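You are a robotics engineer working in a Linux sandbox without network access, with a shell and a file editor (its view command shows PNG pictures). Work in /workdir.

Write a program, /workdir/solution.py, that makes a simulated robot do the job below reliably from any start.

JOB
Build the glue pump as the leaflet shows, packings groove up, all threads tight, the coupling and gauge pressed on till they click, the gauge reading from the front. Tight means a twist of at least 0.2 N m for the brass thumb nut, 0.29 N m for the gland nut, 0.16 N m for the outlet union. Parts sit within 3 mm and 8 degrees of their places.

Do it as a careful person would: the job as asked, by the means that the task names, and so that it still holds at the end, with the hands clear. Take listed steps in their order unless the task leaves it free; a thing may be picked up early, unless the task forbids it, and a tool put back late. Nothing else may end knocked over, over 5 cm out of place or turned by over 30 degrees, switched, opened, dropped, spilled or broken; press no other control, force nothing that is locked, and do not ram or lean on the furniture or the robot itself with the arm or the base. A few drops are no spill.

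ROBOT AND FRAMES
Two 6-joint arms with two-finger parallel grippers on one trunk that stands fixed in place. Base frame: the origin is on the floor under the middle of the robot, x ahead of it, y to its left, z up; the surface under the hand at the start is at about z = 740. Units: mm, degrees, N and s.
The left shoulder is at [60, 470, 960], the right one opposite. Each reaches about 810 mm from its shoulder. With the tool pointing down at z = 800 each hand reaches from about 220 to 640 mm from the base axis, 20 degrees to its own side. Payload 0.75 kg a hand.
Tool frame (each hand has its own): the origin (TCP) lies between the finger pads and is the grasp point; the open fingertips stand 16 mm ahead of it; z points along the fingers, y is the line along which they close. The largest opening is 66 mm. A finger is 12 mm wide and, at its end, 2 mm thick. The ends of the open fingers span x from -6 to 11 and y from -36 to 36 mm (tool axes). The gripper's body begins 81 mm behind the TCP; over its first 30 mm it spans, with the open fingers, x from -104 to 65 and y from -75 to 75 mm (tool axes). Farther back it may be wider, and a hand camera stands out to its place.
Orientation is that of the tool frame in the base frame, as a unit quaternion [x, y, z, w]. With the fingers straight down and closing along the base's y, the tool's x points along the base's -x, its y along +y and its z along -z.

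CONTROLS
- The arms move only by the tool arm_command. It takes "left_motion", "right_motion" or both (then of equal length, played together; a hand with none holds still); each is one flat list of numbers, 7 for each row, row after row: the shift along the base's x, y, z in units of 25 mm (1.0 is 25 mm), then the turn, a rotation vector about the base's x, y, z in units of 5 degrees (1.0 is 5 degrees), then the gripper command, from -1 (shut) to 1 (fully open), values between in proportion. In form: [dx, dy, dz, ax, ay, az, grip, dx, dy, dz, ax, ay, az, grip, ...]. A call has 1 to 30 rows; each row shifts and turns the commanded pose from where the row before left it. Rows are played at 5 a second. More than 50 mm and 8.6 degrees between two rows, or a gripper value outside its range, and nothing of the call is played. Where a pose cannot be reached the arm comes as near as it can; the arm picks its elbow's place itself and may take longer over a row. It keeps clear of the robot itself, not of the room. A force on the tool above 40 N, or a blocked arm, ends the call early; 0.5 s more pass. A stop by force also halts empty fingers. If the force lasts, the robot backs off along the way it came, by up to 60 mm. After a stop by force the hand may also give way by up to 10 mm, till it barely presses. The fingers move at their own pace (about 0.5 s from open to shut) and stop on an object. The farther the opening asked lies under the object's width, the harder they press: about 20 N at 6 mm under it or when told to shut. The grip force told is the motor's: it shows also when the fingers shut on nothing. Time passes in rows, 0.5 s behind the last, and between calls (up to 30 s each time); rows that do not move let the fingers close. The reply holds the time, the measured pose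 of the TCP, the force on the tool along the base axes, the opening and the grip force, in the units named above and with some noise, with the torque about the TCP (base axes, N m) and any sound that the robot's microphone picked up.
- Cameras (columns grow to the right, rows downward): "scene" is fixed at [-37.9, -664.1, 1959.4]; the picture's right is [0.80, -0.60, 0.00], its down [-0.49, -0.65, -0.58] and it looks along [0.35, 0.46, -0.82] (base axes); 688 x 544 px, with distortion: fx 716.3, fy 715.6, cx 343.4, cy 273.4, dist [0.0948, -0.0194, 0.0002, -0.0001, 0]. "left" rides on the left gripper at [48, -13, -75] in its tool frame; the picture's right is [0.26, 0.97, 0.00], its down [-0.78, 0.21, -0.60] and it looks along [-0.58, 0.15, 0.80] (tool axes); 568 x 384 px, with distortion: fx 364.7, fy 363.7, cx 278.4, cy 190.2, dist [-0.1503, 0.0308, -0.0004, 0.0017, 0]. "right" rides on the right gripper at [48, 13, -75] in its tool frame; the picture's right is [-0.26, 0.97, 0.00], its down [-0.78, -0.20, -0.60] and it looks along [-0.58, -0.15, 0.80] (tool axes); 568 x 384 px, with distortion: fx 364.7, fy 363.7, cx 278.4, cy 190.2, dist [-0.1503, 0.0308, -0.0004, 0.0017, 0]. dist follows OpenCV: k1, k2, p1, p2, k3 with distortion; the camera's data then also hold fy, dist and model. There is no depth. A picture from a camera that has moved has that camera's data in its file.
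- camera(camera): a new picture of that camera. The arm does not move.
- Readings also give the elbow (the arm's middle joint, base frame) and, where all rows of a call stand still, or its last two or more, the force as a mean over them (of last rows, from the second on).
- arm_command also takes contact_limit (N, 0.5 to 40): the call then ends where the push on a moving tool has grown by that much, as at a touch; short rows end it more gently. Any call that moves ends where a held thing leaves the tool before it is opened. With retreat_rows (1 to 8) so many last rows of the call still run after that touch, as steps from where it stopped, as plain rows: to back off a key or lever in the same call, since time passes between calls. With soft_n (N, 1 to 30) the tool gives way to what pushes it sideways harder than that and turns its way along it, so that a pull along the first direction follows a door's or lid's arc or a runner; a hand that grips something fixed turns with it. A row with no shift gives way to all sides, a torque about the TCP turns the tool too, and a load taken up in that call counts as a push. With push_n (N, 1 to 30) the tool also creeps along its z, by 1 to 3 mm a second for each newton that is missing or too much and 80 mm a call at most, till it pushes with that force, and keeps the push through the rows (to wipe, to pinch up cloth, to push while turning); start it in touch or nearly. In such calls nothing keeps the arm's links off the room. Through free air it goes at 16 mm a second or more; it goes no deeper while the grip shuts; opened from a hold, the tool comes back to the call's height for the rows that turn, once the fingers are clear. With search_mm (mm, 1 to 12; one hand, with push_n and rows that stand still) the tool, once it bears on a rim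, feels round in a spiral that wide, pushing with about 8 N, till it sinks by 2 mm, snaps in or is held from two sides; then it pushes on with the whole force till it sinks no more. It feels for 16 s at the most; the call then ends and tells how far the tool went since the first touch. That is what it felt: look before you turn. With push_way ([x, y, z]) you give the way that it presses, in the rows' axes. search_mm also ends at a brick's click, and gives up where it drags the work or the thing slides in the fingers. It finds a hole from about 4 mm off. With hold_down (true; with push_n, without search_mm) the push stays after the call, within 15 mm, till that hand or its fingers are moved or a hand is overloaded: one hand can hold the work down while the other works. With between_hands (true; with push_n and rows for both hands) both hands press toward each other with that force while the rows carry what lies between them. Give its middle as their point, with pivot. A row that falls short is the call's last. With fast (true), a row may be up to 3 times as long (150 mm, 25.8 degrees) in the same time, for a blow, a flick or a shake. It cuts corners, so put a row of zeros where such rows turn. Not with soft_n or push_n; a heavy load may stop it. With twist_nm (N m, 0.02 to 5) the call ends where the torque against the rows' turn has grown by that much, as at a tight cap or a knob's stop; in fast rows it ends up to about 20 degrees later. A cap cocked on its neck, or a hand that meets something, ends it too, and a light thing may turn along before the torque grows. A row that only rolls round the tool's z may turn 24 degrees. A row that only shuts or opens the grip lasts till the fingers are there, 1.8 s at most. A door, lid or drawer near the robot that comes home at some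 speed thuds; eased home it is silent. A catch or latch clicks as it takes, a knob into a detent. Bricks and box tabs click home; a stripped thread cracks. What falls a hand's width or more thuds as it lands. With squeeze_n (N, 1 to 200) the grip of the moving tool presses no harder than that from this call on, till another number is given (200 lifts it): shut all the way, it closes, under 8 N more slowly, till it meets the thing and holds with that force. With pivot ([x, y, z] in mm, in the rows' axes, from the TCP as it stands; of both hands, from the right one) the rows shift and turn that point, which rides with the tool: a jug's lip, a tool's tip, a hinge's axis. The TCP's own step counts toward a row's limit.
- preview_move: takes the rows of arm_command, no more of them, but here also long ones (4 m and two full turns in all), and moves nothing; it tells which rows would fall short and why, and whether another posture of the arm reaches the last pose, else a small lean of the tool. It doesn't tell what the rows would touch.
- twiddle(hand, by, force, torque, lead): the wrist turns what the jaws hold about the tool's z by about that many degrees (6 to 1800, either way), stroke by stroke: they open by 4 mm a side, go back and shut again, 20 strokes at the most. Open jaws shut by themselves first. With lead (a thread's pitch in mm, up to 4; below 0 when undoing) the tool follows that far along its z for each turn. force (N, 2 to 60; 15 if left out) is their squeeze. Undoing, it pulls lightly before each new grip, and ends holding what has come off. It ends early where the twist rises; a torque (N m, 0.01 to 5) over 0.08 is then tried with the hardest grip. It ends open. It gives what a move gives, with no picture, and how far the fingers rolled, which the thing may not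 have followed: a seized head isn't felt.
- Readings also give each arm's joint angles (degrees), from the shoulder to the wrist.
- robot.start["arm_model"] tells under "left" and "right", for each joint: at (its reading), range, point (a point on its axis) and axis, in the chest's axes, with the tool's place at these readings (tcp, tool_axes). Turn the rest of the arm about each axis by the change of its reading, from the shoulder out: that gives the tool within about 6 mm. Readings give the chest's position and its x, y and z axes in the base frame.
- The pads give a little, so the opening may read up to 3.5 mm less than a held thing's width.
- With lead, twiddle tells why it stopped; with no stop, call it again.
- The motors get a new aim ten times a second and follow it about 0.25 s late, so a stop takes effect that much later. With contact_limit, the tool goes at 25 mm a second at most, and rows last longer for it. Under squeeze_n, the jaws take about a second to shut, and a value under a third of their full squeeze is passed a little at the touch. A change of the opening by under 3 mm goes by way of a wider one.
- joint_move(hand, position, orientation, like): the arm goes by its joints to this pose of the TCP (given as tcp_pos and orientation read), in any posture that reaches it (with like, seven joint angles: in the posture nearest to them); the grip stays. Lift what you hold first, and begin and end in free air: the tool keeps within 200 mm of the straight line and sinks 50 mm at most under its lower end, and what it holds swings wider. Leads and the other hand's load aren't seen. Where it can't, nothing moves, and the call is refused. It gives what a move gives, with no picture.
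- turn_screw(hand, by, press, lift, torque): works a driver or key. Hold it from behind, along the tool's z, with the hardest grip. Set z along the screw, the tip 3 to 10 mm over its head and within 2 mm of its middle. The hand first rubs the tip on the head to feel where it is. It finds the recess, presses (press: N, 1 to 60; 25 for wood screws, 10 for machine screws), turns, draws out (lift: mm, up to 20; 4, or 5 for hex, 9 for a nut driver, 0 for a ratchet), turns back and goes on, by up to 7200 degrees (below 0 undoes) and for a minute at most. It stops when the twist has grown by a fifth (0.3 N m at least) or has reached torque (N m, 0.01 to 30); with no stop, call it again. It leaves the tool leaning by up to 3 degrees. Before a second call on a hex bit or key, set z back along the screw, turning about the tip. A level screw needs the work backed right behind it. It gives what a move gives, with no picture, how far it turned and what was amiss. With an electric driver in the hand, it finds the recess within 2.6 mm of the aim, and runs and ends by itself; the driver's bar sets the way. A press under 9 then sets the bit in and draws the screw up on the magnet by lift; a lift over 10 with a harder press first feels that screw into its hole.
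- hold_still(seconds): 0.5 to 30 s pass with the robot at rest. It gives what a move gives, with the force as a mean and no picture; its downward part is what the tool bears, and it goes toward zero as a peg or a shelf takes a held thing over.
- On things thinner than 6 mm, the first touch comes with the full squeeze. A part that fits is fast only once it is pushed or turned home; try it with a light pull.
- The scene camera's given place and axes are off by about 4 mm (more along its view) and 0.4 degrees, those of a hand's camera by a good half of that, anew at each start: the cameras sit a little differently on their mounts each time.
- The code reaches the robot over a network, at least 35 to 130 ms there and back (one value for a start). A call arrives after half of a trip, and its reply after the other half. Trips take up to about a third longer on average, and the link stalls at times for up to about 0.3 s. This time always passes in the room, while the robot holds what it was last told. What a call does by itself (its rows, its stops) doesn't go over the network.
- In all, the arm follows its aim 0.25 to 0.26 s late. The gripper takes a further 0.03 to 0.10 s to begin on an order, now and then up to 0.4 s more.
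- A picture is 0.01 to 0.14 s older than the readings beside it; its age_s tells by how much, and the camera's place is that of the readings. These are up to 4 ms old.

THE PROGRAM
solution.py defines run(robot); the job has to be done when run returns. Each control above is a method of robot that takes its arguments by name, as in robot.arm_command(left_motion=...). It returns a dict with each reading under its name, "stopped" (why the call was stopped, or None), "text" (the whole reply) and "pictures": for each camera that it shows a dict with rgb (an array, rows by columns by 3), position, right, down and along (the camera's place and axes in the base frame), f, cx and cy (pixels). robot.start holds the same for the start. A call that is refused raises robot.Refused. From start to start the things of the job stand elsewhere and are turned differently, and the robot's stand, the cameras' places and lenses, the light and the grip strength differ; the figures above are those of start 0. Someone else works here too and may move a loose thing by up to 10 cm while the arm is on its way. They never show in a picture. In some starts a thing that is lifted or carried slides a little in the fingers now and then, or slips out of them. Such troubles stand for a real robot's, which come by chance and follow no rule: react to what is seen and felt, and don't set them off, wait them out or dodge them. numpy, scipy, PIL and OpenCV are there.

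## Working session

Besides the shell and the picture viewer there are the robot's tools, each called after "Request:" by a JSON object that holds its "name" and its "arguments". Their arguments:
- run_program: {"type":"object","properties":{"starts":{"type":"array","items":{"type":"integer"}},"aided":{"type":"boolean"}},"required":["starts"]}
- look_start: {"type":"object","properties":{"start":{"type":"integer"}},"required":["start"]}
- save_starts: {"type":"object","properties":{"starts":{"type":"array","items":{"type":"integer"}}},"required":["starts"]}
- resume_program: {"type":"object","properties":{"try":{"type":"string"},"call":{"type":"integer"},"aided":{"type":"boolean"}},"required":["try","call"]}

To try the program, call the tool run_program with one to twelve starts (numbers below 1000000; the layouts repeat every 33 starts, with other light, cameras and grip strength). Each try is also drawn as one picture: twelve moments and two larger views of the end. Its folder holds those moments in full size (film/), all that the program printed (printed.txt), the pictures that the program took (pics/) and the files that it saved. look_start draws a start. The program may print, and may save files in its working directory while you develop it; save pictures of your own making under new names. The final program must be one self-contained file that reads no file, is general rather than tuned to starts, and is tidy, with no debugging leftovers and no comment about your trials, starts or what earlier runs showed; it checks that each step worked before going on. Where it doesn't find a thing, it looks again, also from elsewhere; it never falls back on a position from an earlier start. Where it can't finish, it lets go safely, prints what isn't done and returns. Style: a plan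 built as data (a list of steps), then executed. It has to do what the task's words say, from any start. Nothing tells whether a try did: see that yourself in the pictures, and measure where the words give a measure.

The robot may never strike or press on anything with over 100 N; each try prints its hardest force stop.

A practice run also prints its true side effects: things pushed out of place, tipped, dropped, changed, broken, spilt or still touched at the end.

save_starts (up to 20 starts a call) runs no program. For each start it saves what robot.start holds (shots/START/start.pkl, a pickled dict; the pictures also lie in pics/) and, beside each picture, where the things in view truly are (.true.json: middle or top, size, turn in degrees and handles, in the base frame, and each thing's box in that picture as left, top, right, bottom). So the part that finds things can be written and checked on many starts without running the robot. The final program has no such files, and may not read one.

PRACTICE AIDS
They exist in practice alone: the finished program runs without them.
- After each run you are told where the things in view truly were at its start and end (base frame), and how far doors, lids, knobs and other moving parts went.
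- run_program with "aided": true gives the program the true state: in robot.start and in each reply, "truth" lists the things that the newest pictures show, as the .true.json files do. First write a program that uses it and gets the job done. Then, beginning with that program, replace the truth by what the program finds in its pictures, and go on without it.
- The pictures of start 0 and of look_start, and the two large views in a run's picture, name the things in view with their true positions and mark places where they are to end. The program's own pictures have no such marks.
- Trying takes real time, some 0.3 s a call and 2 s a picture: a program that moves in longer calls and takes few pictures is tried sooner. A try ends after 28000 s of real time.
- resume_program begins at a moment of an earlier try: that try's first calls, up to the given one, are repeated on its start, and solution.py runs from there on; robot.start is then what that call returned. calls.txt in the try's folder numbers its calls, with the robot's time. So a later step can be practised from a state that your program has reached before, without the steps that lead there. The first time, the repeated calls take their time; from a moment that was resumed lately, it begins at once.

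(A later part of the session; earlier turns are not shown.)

Request:
{"name": "run_program", "arguments": {"starts": [56,58,62,61,64,90,82,44,39,68,84,66], "aided": true}}

```text
start 56: the program ran to its end; ended at 1955 s after 1077 calls; force stops 0; side effects: none; picture: runs/039_start56/film.png
truly, at the start (base frame, mm): pump foot middle [372.0, 23.0, 800.0], turned -86.0 degrees; ceramic valve seat middle [241.0, 339.0, 748.0], turned -85.0 degrees; large steel ball middle [234.0, 402.0, 749.0], turned -85.0 degrees; brass ball cage middle [249.0, 134.0, 757.0], turned 3.0 degrees; pump cylinder middle [441.0, 198.0, 778.0], turned 79.0 degrees; orange gasket middle [405.0, 331.0, 744.0], turned 173.0 degrees; pump piston middle [312.0, 389.0, 790.0], turned 123.0 degrees; top casting middle [584.0, 383.0, 761.0], turned -140.0 degrees; support ring middle [407.0, -202.0, 744.0], turned -104.0 degrees; blue packing middle [423.0, -138.0, 744.0], turned 28.0 degrees; white packing middle [220.0, -217.0, 744.0], turned -90.0 degrees; blue packing middle [278.0, -285.0, 744.0], turned -128.0 degrees; small steel ball middle [326.0, 250.0, 747.0], turned -2.0 degrees; brass thumb nut middle [264.0, -83.0, 747.0], turned -75.0 degrees; brass thumb nut middle [231.0, -136.0, 747.0], turned -128.0 degrees; brass thumb nut middle [467.0, -414.0, 747.0], turned 173.0 degrees
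truly, at the end (base frame, mm): pump foot middle [372.0, 23.0, 800.0], turned -86.0 degrees; pump cylinder middle [359.0, 21.0, 798.0], turned 63.0 degrees; orange gasket middle [358.0, 21.0, 826.0], turned 94.0 degrees; top casting middle [352.0, 8.0, 851.0], turned 154.0 degrees; brass thumb nut middle [417.0, 26.0, 854.0], turned -30.0 degrees; brass thumb nut middle [327.0, 70.0, 854.0], turned 82.0 degrees; brass thumb nut middle [333.0, -30.0, 854.0], turned -152.0 degrees; gland nut middle [358.0, 22.0, 874.0], turned -179.0 degrees; red rod coupling middle [358.0, 21.0, 904.0], turned 72.0 degrees; outlet union middle [375.0, -74.0, 783.0], turned 156.0 degrees; pressure gauge middle [362.0, 119.0, 781.0], turned -86.0 degrees; ball holder middle [267.0, 255.0, 746.0], turned -90.0 degrees
end

start 58: the program ran to its end; ended at 813 s after 420 calls; force stops 0; side effects: none; picture: runs/039_start58/film.png
truly, at the start (base frame, mm): pump foot middle [454.0, 168.0, 800.0], turned 68.0 degrees; ceramic valve seat middle [523.0, 511.0, 748.0], turned -47.0 degrees; large steel ball middle [280.0, 157.0, 749.0], turned 164.0 degrees; brass ball cage middle [562.0, 575.0, 757.0], turned -156.0 degrees; pump cylinder middle [283.0, 252.0, 778.0], turned 96.0 degrees; orange gasket middle [344.0, 559.0, 744.0], turned -29.0 degrees; pump piston middle [466.0, 710.0, 790.0], turned 131.0 degrees; top casting middle [513.0, 393.0, 761.0], turned 14.0 degrees; support ring middle [323.0, -111.0, 744.0], turned 155.0 degrees; blue packing middle [277.0, 27.0, 744.0], turned 84.0 degrees; white packing middle [261.0, -40.0, 744.0], turned -69.0 degrees; blue packing middle [389.0, -111.0, 744.0], turned -118.0 degrees; small steel ball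 middle [404.0, 484.0, 747.0], turned -86.0 degrees; brass thumb nut middle [456.0, -105.0, 747.0], turned -75.0 degrees; brass thumb nut middle [331.0, -55.0, 747.0], turned 12.0 degrees; brass thumb nut middle [352.0, -235.0, 747.0], turned -23.0 degrees
truly, at the end (base frame, mm): pump foot middle [454.0, 168.0, 800.0], turned 68.0 degrees; ceramic valve seat middle [465.0, 163.0, 768.0], turned -41.0 degrees; large steel ball middle [465.0, 163.0, 780.0], turned -133.0 degrees; brass ball cage middle [465.0, 163.0, 785.0], turned 133.0 degrees; pump cylinder middle [394.0, 252.0, 777.0], turned 76.0 degrees; orange gasket middle [344.0, 559.0, 744.0], turned -29.0 degrees; pump piston middle [466.0, 710.0, 790.0], turned 131.0 degrees; top casting middle [513.0, 393.0, 761.0], turned 14.0 degrees; support ring middle [323.0, -111.0, 744.0], turned 155.0 degrees; blue packing middle [277.0, 27.0, 744.0], turned 84.0 degrees; white packing middle [261.0, -40.0, 744.0], turned -69.0 degrees; blue packing middle [389.0, -111.0, 744.0], turned -118.0 degrees; brass thumb nut middle [456.0, -105.0, 747.0], turned -75.0 degrees; brass thumb nut middle [331.0, -55.0, 747.0], turned 12.0 degrees; brass thumb nut middle [352.0, -235.0, 747.0], turned -23.0 degrees; gland nut middle [464.0, -22.0, 751.0], turned -97.0 degrees
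cylinder: the fingers did not close on the cylinder
cylinder: the left arm was stopped: stopped in row 10 (left hand): the held thing left the tool; the commanded pose is now the measured one
IMPASSE cylinder Impasse('the cylinder was not found')
end

start 62: the program ran to its end; ended at 2308 s after 1249 calls; force stops 0; side effects: none; picture: runs/039_start62/film.png
truly, at the start (base frame, mm): pump foot middle [414.0, 76.0, 800.0], turned 20.0 degrees; ceramic valve seat middle [297.0, 577.0, 748.0], turned -47.0 degrees; large steel ball middle [405.0, 280.0, 749.0], turned 17.0 degrees; brass ball cage middle [267.0, 491.0, 757.0], turned -172.0 degrees; pump cylinder middle [486.0, 251.0, 778.0], turned -7.0 degrees; orange gasket middle [380.0, 431.0, 744.0], turned -18.0 degrees; pump piston middle [246.0, 327.0, 790.0], turned 10.0 degrees; top casting middle [493.0, 396.0, 761.0], turned -1.0 degrees; support ring middle [348.0, -165.0, 744.0], turned -34.0 degrees; blue packing middle [411.0, -52.0, 744.0], turned 94.0 degrees; white packing middle [297.0, -211.0, 744.0], turned -75.0 degrees; blue packing middle [359.0, -228.0, 744.0], turned 62.0 degrees; small steel ball middle [258.0, 210.0, 747.0], turned -38.0 degrees; brass thumb nut middle [306.0, -110.0, 747.0], turned 160.0 degrees; brass thumb nut middle [286.0, -367.0, 747.0], turned -95.0 degrees; brass thumb nut middle [244.0, 40.0, 747.0], turned -82.0 degrees
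truly, at the end (base frame, mm): pump foot middle [413.0, 78.0, 800.0], turned 21.0 degrees; pump cylinder middle [417.0, 66.0, 798.0], turned -37.0 degrees; orange gasket middle [417.0, 66.0, 826.0], turned -128.0 degrees; top casting middle [408.0, 55.0, 851.0], turned 140.0 degrees; brass thumb nut middle [381.0, 21.0, 854.0], turned 179.0 degrees; brass thumb nut middle [475.0, 56.0, 854.0], turned -36.0 degrees; brass thumb nut middle [397.0, 120.0, 854.0], turned 14.0 degrees; gland nut middle [417.0, 66.0, 874.0], turned -99.0 degrees; red rod coupling middle [417.0, 66.0, 903.0], turned 175.0 degrees; outlet union middle [505.0, 109.0, 783.0], turned 12.0 degrees; pressure gauge middle [323.0, 41.0, 781.0], turned 21.0 degrees; ball holder middle [317.0, 305.0, 746.0], turned -90.0 degrees
end

start 61: the program ran to its end; ended at 2778 s after 1522 calls; force stops 0; side effects: none; picture: runs/039_start61/film.png
truly, at the start (base frame, mm): pump foot middle [468.0, 16.0, 800.0], turned -86.0 degrees; ceramic valve seat middle [307.0, 364.0, 748.0], turned -44.0 degrees; large steel ball middle [442.0, 202.0, 749.0], turned 113.0 degrees; brass ball cage middle [416.0, 441.0, 757.0], turned -77.0 degrees; pump cylinder middle [520.0, 202.0, 778.0], turned -47.0 degrees; orange gasket middle [472.0, 293.0, 744.0], turned -61.0 degrees; pump piston middle [336.0, 494.0, 790.0], turned 50.0 degrees; top casting middle [642.0, 357.0, 761.0], turned 5.0 degrees; support ring middle [665.0, -246.0, 744.0], turned -45.0 degrees; blue packing middle [456.0, -163.0, 744.0], turned -98.0 degrees; white packing middle [319.0, -200.0, 744.0], turned -122.0 degrees; blue packing middle [426.0, -249.0, 744.0], turned -98.0 degrees; small steel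 ball middle [541.0, 376.0, 747.0], turned 7.0 degrees; brass thumb nut middle [298.0, -149.0, 747.0], turned 171.0 degrees; brass thumb nut middle [579.0, 23.0, 747.0], turned 14.0 degrees; brass thumb nut middle [374.0, -144.0, 747.0], turned 135.0 degrees
truly, at the end (base frame, mm): pump foot middle [468.0, 16.0, 800.0], turned -86.0 degrees; pump cylinder middle [455.0, 15.0, 798.0], turned -130.0 degrees; orange gasket middle [455.0, 15.0, 826.0], turned -140.0 degrees; top casting middle [470.0, 16.0, 851.0], turned -87.0 degrees; brass thumb nut middle [429.0, -36.0, 854.0], turned 107.0 degrees; brass thumb nut middle [513.0, 19.0, 854.0], turned -4.0 degrees; brass thumb nut middle [423.0, 64.0, 854.0], turned 19.0 degrees; gland nut middle [455.0, 15.0, 874.0], turned 19.0 degrees; red rod coupling middle [455.0, 15.0, 904.0], turned 69.0 degrees; outlet union middle [471.0, -81.0, 783.0], turned 107.0 degrees; pressure gauge middle [459.0, 113.0, 781.0], turned -86.0 degrees; ball holder middle [367.0, 255.0, 746.0], turned -90.0 degrees
ball cage: it sits too high
cylinder: the fingers did not close on the cylinder
gasket: the left hand does not reach [458.0  40.0 857.0]
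gasket: the left hand does not reach [440.0  40.0 874.0]
end

start 64: the program ran to its end; ended at 2797 s after 1570 calls; force stops 0; side effects: none; picture: runs/039_start64/film.png
truly, at the start (base frame, mm): pump foot middle [482.0, 14.0, 800.0], turned -90.0 degrees; ceramic valve seat middle [470.0, 520.0, 748.0], turned -94.0 degrees; large steel ball middle [381.0, 337.0, 749.0], turned -146.0 degrees; brass ball cage middle [323.0, 415.0, 757.0], turned 20.0 degrees; pump cylinder middle [569.0, 211.0, 778.0], turned -97.0 degrees; orange gasket middle [435.0, 231.0, 744.0], turned -99.0 degrees; pump piston middle [473.0, 398.0, 790.0], turned -160.0 degrees; top casting middle [626.0, 373.0, 761.0], turned 69.0 degrees; support ring middle [376.0, -168.0, 744.0], turned -45.0 degrees; blue packing middle [355.0, -116.0, 744.0], turned -60.0 degrees; white packing middle [473.0, -191.0, 744.0], turned -66.0 degrees; blue packing middle [487.0, -272.0, 744.0], turned -103.0 degrees; small steel ball middle [373.0, 431.0, 747.0], turned -36.0 degrees; brass thumb nut middle [294.0, -298.0, 747.0], turned 22.0 degrees; brass thumb nut middle [368.0, -12.0, 747.0], turned 86.0 degrees; brass thumb nut middle [602.0, -138.0, 747.0], turned -165.0 degrees
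truly, at the end (base frame, mm): pump foot middle [481.0, 14.0, 800.0], turned -90.0 degrees; pump cylinder middle [468.0, 14.0, 798.0], turned -124.0 degrees; orange gasket middle [467.0, 13.0, 826.0], turned -11.0 degrees; top casting middle [482.0, 14.0, 851.0], turned -90.0 degrees; brass thumb nut middle [439.0, -36.0, 854.0], turned 139.0 degrees; brass thumb nut middle [526.0, 14.0, 854.0], turned -39.0 degrees; brass thumb nut middle [439.0, 64.0, 854.0], turned 153.0 degrees; gland nut middle [468.0, 14.0, 874.0], turned 80.0 degrees; red rod coupling middle [467.0, 14.0, 903.0], turned 33.0 degrees; outlet union middle [479.0, -83.0, 783.0], turned 152.0 degrees; pressure gauge middle [478.0, 111.0, 781.0], turned -90.0 degrees; ball holder middle [367.0, 255.0, 746.0], turned -90.0 degrees
valve seat: the left arm was stopped: stopped in row 11 (left hand): the held thing left the tool; the commanded pose is now the measured one
top casting: the left arm was stopped: stopped in row 9 (left hand): the held thing left the tool; the commanded pose is now the measured one
thumb nut: the left fingers are shut on nothing
thumb nut: the right arm was stopped: stopped in row 8 (right hand): the held thing left the tool; the commanded pose is now the measured one
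end

start 90: the program ran to its end; ended at 2739 s after 1612 calls; force stops 0; side effects: none; picture: runs/039_start90/film.png
truly, at the start (base frame, mm): pump foot middle [512.0, 101.0, 800.0], turned -87.0 degrees; ceramic valve seat middle [299.0, 283.0, 748.0], turned 103.0 degrees; large steel ball middle [328.0, 27.0, 749.0], turned 100.0 degrees; brass ball cage middle [316.0, 482.0, 757.0], turned 124.0 degrees; pump cylinder middle [478.0, 319.0, 778.0], turned 160.0 degrees; orange gasket middle [472.0, 448.0, 744.0], turned -59.0 degrees; pump piston middle [310.0, 165.0, 790.0], turned 69.0 degrees; top casting middle [598.0, 344.0, 761.0], turned 91.0 degrees; support ring middle [377.0, -140.0, 744.0], turned 34.0 degrees; blue packing middle [455.0, -213.0, 744.0], turned -94.0 degrees; white packing middle [358.0, -293.0, 744.0], turned -118.0 degrees; blue packing middle [337.0, -224.0, 744.0], turned -60.0 degrees; small steel ball middle [364.0, 174.0, 747.0], turned 171.0 degrees; brass thumb nut middle [332.0, -426.0, 747.0], turned -69.0 degrees; brass thumb nut middle [358.0, 72.0, 747.0], turned 95.0 degrees; brass thumb nut middle [555.0, -120.0, 747.0], turned 168.0 degrees
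truly, at the end (base frame, mm): pump foot middle [510.0, 101.0, 800.0], turned -87.0 degrees; pump cylinder middle [497.0, 100.0, 798.0], turned 145.0 degrees; orange gasket middle [497.0, 100.0, 826.0], turned -139.0 degrees; top casting middle [490.0, 113.0, 851.0], turned 33.0 degrees; brass thumb nut middle [471.0, 49.0, 854.0], turned -127.0 degrees; brass thumb nut middle [555.0, 103.0, 854.0], turned 49.0 degrees; brass thumb nut middle [466.0, 149.0, 854.0], turned -99.0 degrees; gland nut middle [497.0, 100.0, 874.0], turned -25.0 degrees; red rod coupling middle [497.0, 100.0, 903.0], turned -79.0 degrees; outlet union middle [512.0, 4.0, 783.0], turned -177.0 degrees; pressure gauge middle [502.0, 198.0, 781.0], turned -88.0 degrees; ball holder middle [367.0, 255.0, 746.0], turned -90.0 degrees
end

start 82: the program ran to its end; ended at 1600 s after 729 calls; force stops 0; side effects: none; picture: runs/039_start82/film.png
truly, at the start (base frame, mm): pump foot middle [488.0, -41.0, 800.0], turned 88.0 degrees; ceramic valve seat middle [351.0, 490.0, 748.0], turned 32.0 degrees; large steel ball middle [297.0, 246.0, 749.0], turned -77.0 degrees; brass ball cage middle [384.0, 401.0, 757.0], turned -16.0 degrees; pump cylinder middle [553.0, 190.0, 778.0], turned -71.0 degrees; orange gasket middle [323.0, 151.0, 744.0], turned -15.0 degrees; pump piston middle [667.0, 370.0, 790.0], turned 87.0 degrees; top casting middle [556.0, 301.0, 761.0], turned -6.0 degrees; support ring middle [290.0, -139.0, 744.0], turned 52.0 degrees; blue packing middle [382.0, -164.0, 744.0], turned -77.0 degrees; white packing middle [518.0, -340.0, 744.0], turned 76.0 degrees; small steel ball middle [392.0, 65.0, 747.0], turned 152.0 degrees; brass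 thumb nut middle [532.0, -240.0, 747.0], turned 141.0 degrees; brass thumb nut middle [320.0, -82.0, 747.0], turned 136.0 degrees; brass thumb nut middle [455.0, 118.0, 747.0], turned 161.0 degrees; gland nut middle [299.0, 58.0, 751.0], turned 14.0 degrees
truly, at the end (base frame, mm): pump foot middle [487.0, -41.0, 800.0], turned 88.0 degrees; ceramic valve seat middle [501.0, -42.0, 768.0], turned 29.0 degrees; large steel ball middle [501.0, -42.0, 780.0], turned 11.0 degrees; brass ball cage middle [402.0, 85.0, 759.0], turned -123.0 degrees; pump cylinder middle [553.0, 190.0, 778.0], turned -71.0 degrees; orange gasket middle [323.0, 151.0, 744.0], turned -15.0 degrees; pump piston middle [667.0, 370.0, 790.0], turned 87.0 degrees; top casting middle [556.0, 301.0, 761.0], turned -6.0 degrees; support ring middle [290.0, -139.0, 744.0], turned 52.0 degrees; blue packing middle [382.0, -164.0, 744.0], turned -77.0 degrees; white packing middle [518.0, -340.0, 744.0], turned 76.0 degrees; blue packing middle [445.0, -308.0, 744.0], turned -117.0 degrees; brass thumb nut middle [532.0, -240.0, 747.0], turned 141.0 degrees; brass thumb nut middle [320.0, -82.0, 747.0], turned 136.0 degrees; brass thumb nut middle [455.0, 118.0, 747.0], turned 161.0 degrees; gland nut middle [299.0, 58.0, 751.0], turned 14.0 degrees
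ball cage: the right arm was stopped: stopped in row 8 (right hand): the held thing left the tool; the commanded pose is now the measured one
ball cage: the fingers did not close on the ball cage
ball cage: the fingers did not close on the ball cage
ball cage: no hand can stand the ball cage up again
ball cage: no hand can stand the ball cage up again
ball cage: no hand can stand the ball cage up again
ball cage: no hand can stand the ball cage up again
ball cage: the ball cage could not be picked up
ball cage: the fingers did not close on the ball cage
IMPASSE ball cage Impasse('9 attempts at the ball cage failed')
small ball: the fingers did not close on the small ball
end

start 44: the program ran to its end; ended at 2539 s after 1390 calls; force stops 1, the hardest at 40 N; side effects: none; picture: runs/039_start44/film.png
truly, at the start (base frame, mm): pump foot middle [484.0, 90.0, 800.0], turned -75.0 degrees; ceramic valve seat middle [267.0, 409.0, 748.0], turned -71.0 degrees; large steel ball middle [337.0, 35.0, 749.0], turned 38.0 degrees; brass ball cage middle [256.0, 489.0, 757.0], turned 44.0 degrees; pump cylinder middle [285.0, 105.0, 778.0], turned -71.0 degrees; orange gasket middle [391.0, 327.0, 744.0], turned -89.0 degrees; pump piston middle [346.0, 503.0, 790.0], turned -78.0 degrees; top casting middle [511.0, 345.0, 761.0], turned -22.0 degrees; support ring middle [348.0, -391.0, 744.0], turned 130.0 degrees; blue packing middle [354.0, -72.0, 744.0], turned -107.0 degrees; white packing middle [344.0, -298.0, 744.0], turned -119.0 degrees; blue packing middle [375.0, -176.0, 744.0], turned -77.0 degrees; small steel ball middle [335.0, 392.0, 747.0], turned -132.0 degrees; brass thumb nut middle [516.0, -85.0, 747.0], turned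 -15.0 degrees; brass thumb nut middle [350.0, -21.0, 747.0], turned -86.0 degrees; brass thumb nut middle [474.0, -160.0, 747.0], turned 177.0 degrees
truly, at the end (base frame, mm): pump foot middle [483.0, 90.0, 800.0], turned -75.0 degrees; pump cylinder middle [471.0, 87.0, 798.0], turned 31.0 degrees; orange gasket middle [470.0, 87.0, 826.0], turned -147.0 degrees; top casting middle [485.0, 90.0, 851.0], turned -75.0 degrees; brass thumb nut middle [527.0, 102.0, 854.0], turned -109.0 degrees; brass thumb nut middle [430.0, 128.0, 854.0], turned -92.0 degrees; brass thumb nut middle [456.0, 31.0, 854.0], turned -135.0 degrees; gland nut middle [471.0, 87.0, 874.0], turned 56.0 degrees; red rod coupling middle [471.0, 86.0, 903.0], turned -60.0 degrees; outlet union middle [506.0, -4.0, 783.0], turned -153.0 degrees; pressure gauge middle [455.0, 183.0, 781.0], turned -75.0 degrees; ball holder middle [317.0, 305.0, 746.0], turned -90.0 degrees
cylinder: the fingers did not close on the cylinder
thumb nut: the left arm was stopped: stopped in row 4 (left hand): the force on the tool passed its limit at 40 N (the readings are from after the stop); the commanded pose is now the measured one
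end

start 39: the program ran to its end; ended at 2557 s after 1338 calls; force stops 0; side effects: none; picture: runs/039_start39/film.png
truly, at the start (base frame, mm): pump foot middle [451.0, 67.0, 800.0], turned 158.0 degrees; ceramic valve seat middle [305.0, 394.0, 748.0], turned -29.0 degrees; large steel ball middle [436.0, 354.0, 749.0], turned 17.0 degrees; brass ball cage middle [307.0, 271.0, 757.0], turned -30.0 degrees; pump cylinder middle [438.0, 280.0, 778.0], turned -83.0 degrees; orange gasket middle [436.0, 447.0, 744.0], turned 13.0 degrees; pump piston middle [542.0, 453.0, 790.0], turned -95.0 degrees; top casting middle [587.0, 340.0, 761.0], turned -5.0 degrees; support ring middle [553.0, -83.0, 744.0], turned 58.0 degrees; blue packing middle [446.0, -217.0, 744.0], turned -99.0 degrees; white packing middle [337.0, -219.0, 744.0], turned -121.0 degrees; blue packing middle [465.0, -285.0, 744.0], turned -66.0 degrees; small steel ball middle [339.0, -91.0, 747.0], turned -165.0 degrees; brass thumb nut middle [485.0, -140.0, 747.0], turned 36.0 degrees; brass thumb nut middle [673.0, -358.0, 747.0], turned 80.0 degrees; brass thumb nut middle [368.0, -148.0, 747.0], turned 93.0 degrees
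truly, at the end (base frame, mm): pump foot middle [450.0, 68.0, 800.0], turned 159.0 degrees; pump cylinder middle [455.0, 80.0, 798.0], turned -112.0 degrees; orange gasket middle [455.0, 81.0, 826.0], turned -127.0 degrees; top casting middle [470.0, 82.0, 851.0], turned -82.0 degrees; brass thumb nut middle [434.0, 26.0, 854.0], turned 37.0 degrees; brass thumb nut middle [419.0, 126.0, 854.0], turned 170.0 degrees; brass thumb nut middle [513.0, 89.0, 854.0], turned 133.0 degrees; gland nut middle [455.0, 80.0, 874.0], turned 176.0 degrees; red rod coupling middle [455.0, 81.0, 904.0], turned 51.0 degrees; outlet union middle [361.0, 106.0, 783.0], turned -129.0 degrees; pressure gauge middle [542.0, 35.0, 781.0], turned 157.0 degrees; ball holder middle [367.0, 255.0, 746.0], turned -90.0 degrees
end

start 68: the program ran to its end; ended at 2423 s after 1279 calls; force stops 0; side effects: none; picture: runs/039_start68/film.png
truly, at the start (base frame, mm): pump foot middle [431.0, 133.0, 800.0], turned -126.0 degrees; ceramic valve seat middle [485.0, 421.0, 748.0], turned 154.0 degrees; large steel ball middle [597.0, 305.0, 749.0], turned -24.0 degrees; brass ball cage middle [445.0, 648.0, 757.0], turned 1.0 degrees; pump cylinder middle [469.0, 342.0, 778.0], turned 2.0 degrees; orange gasket middle [440.0, 576.0, 744.0], turned -33.0 degrees; pump piston middle [529.0, 569.0, 790.0], turned 70.0 degrees; top casting middle [645.0, 483.0, 761.0], turned 2.0 degrees; support ring middle [582.0, -49.0, 744.0], turned -179.0 degrees; blue packing middle [367.0, -42.0, 744.0], turned -58.0 degrees; white packing middle [482.0, -104.0, 744.0], turned -36.0 degrees; blue packing middle [454.0, -196.0, 744.0], turned -96.0 degrees; small steel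 ball middle [365.0, 613.0, 747.0], turned -159.0 degrees; brass thumb nut middle [306.0, -139.0, 747.0], turned -81.0 degrees; brass thumb nut middle [599.0, -253.0, 747.0], turned 112.0 degrees; brass thumb nut middle [676.0, -171.0, 747.0], turned 142.0 degrees
truly, at the end (base frame, mm): pump foot middle [430.0, 134.0, 800.0], turned -126.0 degrees; pump cylinder middle [420.0, 141.0, 798.0], turned -14.0 degrees; orange gasket middle [419.0, 141.0, 826.0], turned -81.0 degrees; top casting middle [422.0, 156.0, 851.0], turned -6.0 degrees; brass thumb nut middle [467.0, 107.0, 854.0], turned 88.0 degrees; brass thumb nut middle [367.0, 117.0, 854.0], turned 157.0 degrees; brass thumb nut middle [426.0, 199.0, 854.0], turned -140.0 degrees; gland nut middle [420.0, 141.0, 874.0], turned -131.0 degrees; red rod coupling middle [420.0, 141.0, 903.0], turned -75.0 degrees; outlet union middle [371.0, 57.0, 783.0], turned -66.0 degrees; pressure gauge middle [485.0, 214.0, 781.0], turned -127.0 degrees; ball holder middle [367.0, 355.0, 746.0], turned -90.0 degrees
top casting: the left fingers are shut on nothing
top casting: it did not go right down
end

start 84: the program ran to its end; ended at 2545 s after 1414 calls; force stops 0; side effects: none; picture: runs/039_start84/film.png
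truly, at the start (base frame, mm): pump foot middle [422.0, 96.0, 800.0], turned 90.0 degrees; ceramic valve seat middle [530.0, 138.0, 748.0], turned 14.0 degrees; large steel ball middle [341.0, 487.0, 749.0], turned -101.0 degrees; brass ball cage middle [338.0, 396.0, 757.0], turned -175.0 degrees; pump cylinder middle [275.0, 159.0, 778.0], turned -91.0 degrees; orange gasket middle [580.0, 513.0, 744.0], turned -79.0 degrees; pump piston middle [261.0, 458.0, 790.0], turned 180.0 degrees; top casting middle [497.0, 368.0, 761.0], turned 163.0 degrees; support ring middle [499.0, -193.0, 744.0], turned 34.0 degrees; blue packing middle [471.0, -132.0, 744.0], turned 28.0 degrees; white packing middle [413.0, -316.0, 744.0], turned -108.0 degrees; blue packing middle [394.0, -93.0, 744.0], turned -52.0 degrees; small steel ball middle [384.0, 271.0, 747.0], turned 78.0 degrees; brass thumb nut middle [309.0, 85.0, 747.0], turned -88.0 degrees; brass thumb nut middle [451.0, -65.0, 747.0], turned 5.0 degrees; brass thumb nut middle [532.0, -102.0, 747.0], turned 125.0 degrees
truly, at the end (base frame, mm): pump foot middle [421.0, 96.0, 800.0], turned 90.0 degrees; pump cylinder middle [435.0, 97.0, 798.0], turned -86.0 degrees; orange gasket middle [435.0, 97.0, 826.0], turned -114.0 degrees; top casting middle [419.0, 96.0, 851.0], turned 89.0 degrees; support ring middle [553.0, 149.0, 744.0], turned -80.0 degrees; brass thumb nut middle [376.0, 96.0, 854.0], turned -31.0 degrees; brass thumb nut middle [463.0, 46.0, 854.0], turned 28.0 degrees; brass thumb nut middle [463.0, 147.0, 854.0], turned -165.0 degrees; gland nut middle [434.0, 96.0, 874.0], turned -74.0 degrees; red rod coupling middle [434.0, 97.0, 903.0], turned -41.0 degrees; outlet union middle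 [424.0, 193.0, 783.0], turned 41.0 degrees; pressure gauge middle [425.0, -1.0, 781.0], turned 89.0 degrees; ball holder middle [317.0, 305.0, 746.0], turned -90.0 degrees
support ring: the left arm was stopped: stopped in row 11 (left hand): the held thing left the tool; the commanded pose is now the measured one
support ring: no hand can move the support ring to its place
support ring: it did not go on
white packing: it sits too high
gauge: the right arm was stopped: stopped in row 5 (right hand): the held thing left the tool; the commanded pose is now the measured one
end

start 66: the program ran to its end; ended at 2487 s after 1387 calls; force stops 0; side effects: none; picture: runs/039_start66/film.png
truly, at the start (base frame, mm): pump foot middle [428.0, 12.0, 800.0], turned 23.0 degrees; ceramic valve seat middle [567.0, 199.0, 748.0], turned 9.0 degrees; large steel ball middle [553.0, 151.0, 749.0], turned -56.0 degrees; brass ball cage middle [337.0, 387.0, 757.0], turned -148.0 degrees; pump cylinder middle [493.0, 243.0, 778.0], turned 50.0 degrees; orange gasket middle [502.0, 483.0, 744.0], turned -143.0 degrees; pump piston middle [466.0, 368.0, 790.0], turned 157.0 degrees; top casting middle [653.0, 418.0, 761.0], turned -122.0 degrees; support ring middle [632.0, -246.0, 744.0], turned 74.0 degrees; blue packing middle [416.0, -178.0, 744.0], turned 115.0 degrees; white packing middle [364.0, -339.0, 744.0], turned -74.0 degrees; blue packing middle [533.0, -244.0, 744.0], turned -68.0 degrees; small steel ball middle [429.0, 270.0, 747.0], turned 73.0 degrees; brass thumb nut middle [533.0, -144.0, 747.0], turned -81.0 degrees; brass thumb nut middle [343.0, -168.0, 747.0], turned -141.0 degrees; brass thumb nut middle [601.0, -442.0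, 747.0], turned -83.0 degrees
truly, at the end (base frame, mm): pump foot middle [425.0, 17.0, 800.0], turned 26.0 degrees; pump cylinder middle [430.0, 6.0, 798.0], turned 36.0 degrees; orange gasket middle [431.0, 6.0, 826.0], turned 25.0 degrees; top casting middle [444.0, 5.0, 851.0], turned -94.0 degrees; brass thumb nut middle [398.0, -43.0, 854.0], turned -80.0 degrees; brass thumb nut middle [488.0, 1.0, 854.0], turned -69.0 degrees; gland nut middle [430.0, 6.0, 874.0], turned -50.0 degrees; outlet union middle [513.0, 57.0, 783.0], turned 149.0 degrees; pressure gauge middle [339.0, -29.0, 781.0], turned 27.0 degrees; ball holder middle [367.0, 255.0, 746.0], turned -90.0 degrees
top casting: the left fingers are shut on nothing
end
```

```bash
cd /workdir; ls; ls src; wc -l src/*; cat dev/build.py; cat dev/s.sh dev/n.sh; cat solution.py
```

```text
dev
follow.txt
pics
runs
shots
solution.py
src
src_v1
src_v2
src_v3
src_v4
src_v5
src_v6
start0
tmp
__pycache__
a_arm.py
b_shapes.py
c_sight.py
d_world.py
e_hands.py
f_job.py
      0 src/__pycache__
    394 src/a_arm.py
    209 src/b_shapes.py
    296 src/c_sight.py
    287 src/d_world.py
    516 src/e_hands.py
    449 src/f_job.py
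   2151 total
"""joins src/*.py into one self-contained file"""
import re,glob,sys,ast
HEAD='''"""Builds the glue pump: surveys the table with the hand cameras, then works through PLAN, checking each step."""
import copy
import re
from collections import namedtuple
from functools import lru_cache, partial
from itertools import product

import cv2
import numpy as np
from scipy import fft, ndimage, special
from scipy.optimize import linear_sum_assignment
from scipy.spatial import ConvexHull
from scipy.spatial.transform import Rotation
'''
out=[]
for f in sorted(glob.glob('/workdir/src/[a-z]_*.py')):
    lines=[l for l in open(f).read().split('\n') if not re.match(r'(import|from) ',l) and not l.strip().startswith('note(')]
    out.append('\n'.join(lines).strip('\n'))
text=HEAD+'\n'+'\n\n\n'.join(out)+'\n'
assert 'lab_' not in text and 'note(' not in text and 'truth' not in text
ast.parse(text); open(sys.argv[1] if len(sys.argv)>1 else '/workdir/tmp/built.py','w').write(text); print(text.count('\n'),'lines')
#!/bin/bash
# s.sh RUN "kind" stepno [lines] [width]
bash /workdir/dev/n.sh $1 0 99999 330 | awk -v k="$2" -v n=$3 'n>1 && $0 ~ "DONE step="(n-1)" "{f=1;next} n==1{f=1} f{print} $0 ~ "DONE step="n" "{exit}' | grep -v "trim tries=[0-2]\|pump \[pump" | sed 's/\[pump[a-z ]* \[[^]]*\] \(s[0-9.]*\)[^]]*\]/P\1/; s/\[[a-z][a-z ]* \[[^]]*\] \(s[0-9.]*\) \(v[0-9.]*\)\]/\1 \2/; s/cost=((\([0-9]*\)[^,]*,/c\1/; s/all=.*truth//; s/least=.*//' | cut -c1-${5:-125} | head -${4:-30}
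#!/bin/bash
# notes of a run: n.sh RUN_start from to [width]
d=/workdir/runs/$1; sed 's/np.float64//g; s/np.int64//g; s/  */ /g; s/(the readings are from after the stop)//; s/; the commanded pose is now the measured one//' $d/notes.txt | awk -v a=${2:-0} -v b=${3:-99999} '$1>=a && $1<=b' | cut -c1-${4:-200}
import sys; sys.path[:0]=['/workdir/dev','/workdir/src']
import lab
def run(robot): lab.run_all(robot)wc: src/__pycache__: Is a directory
```

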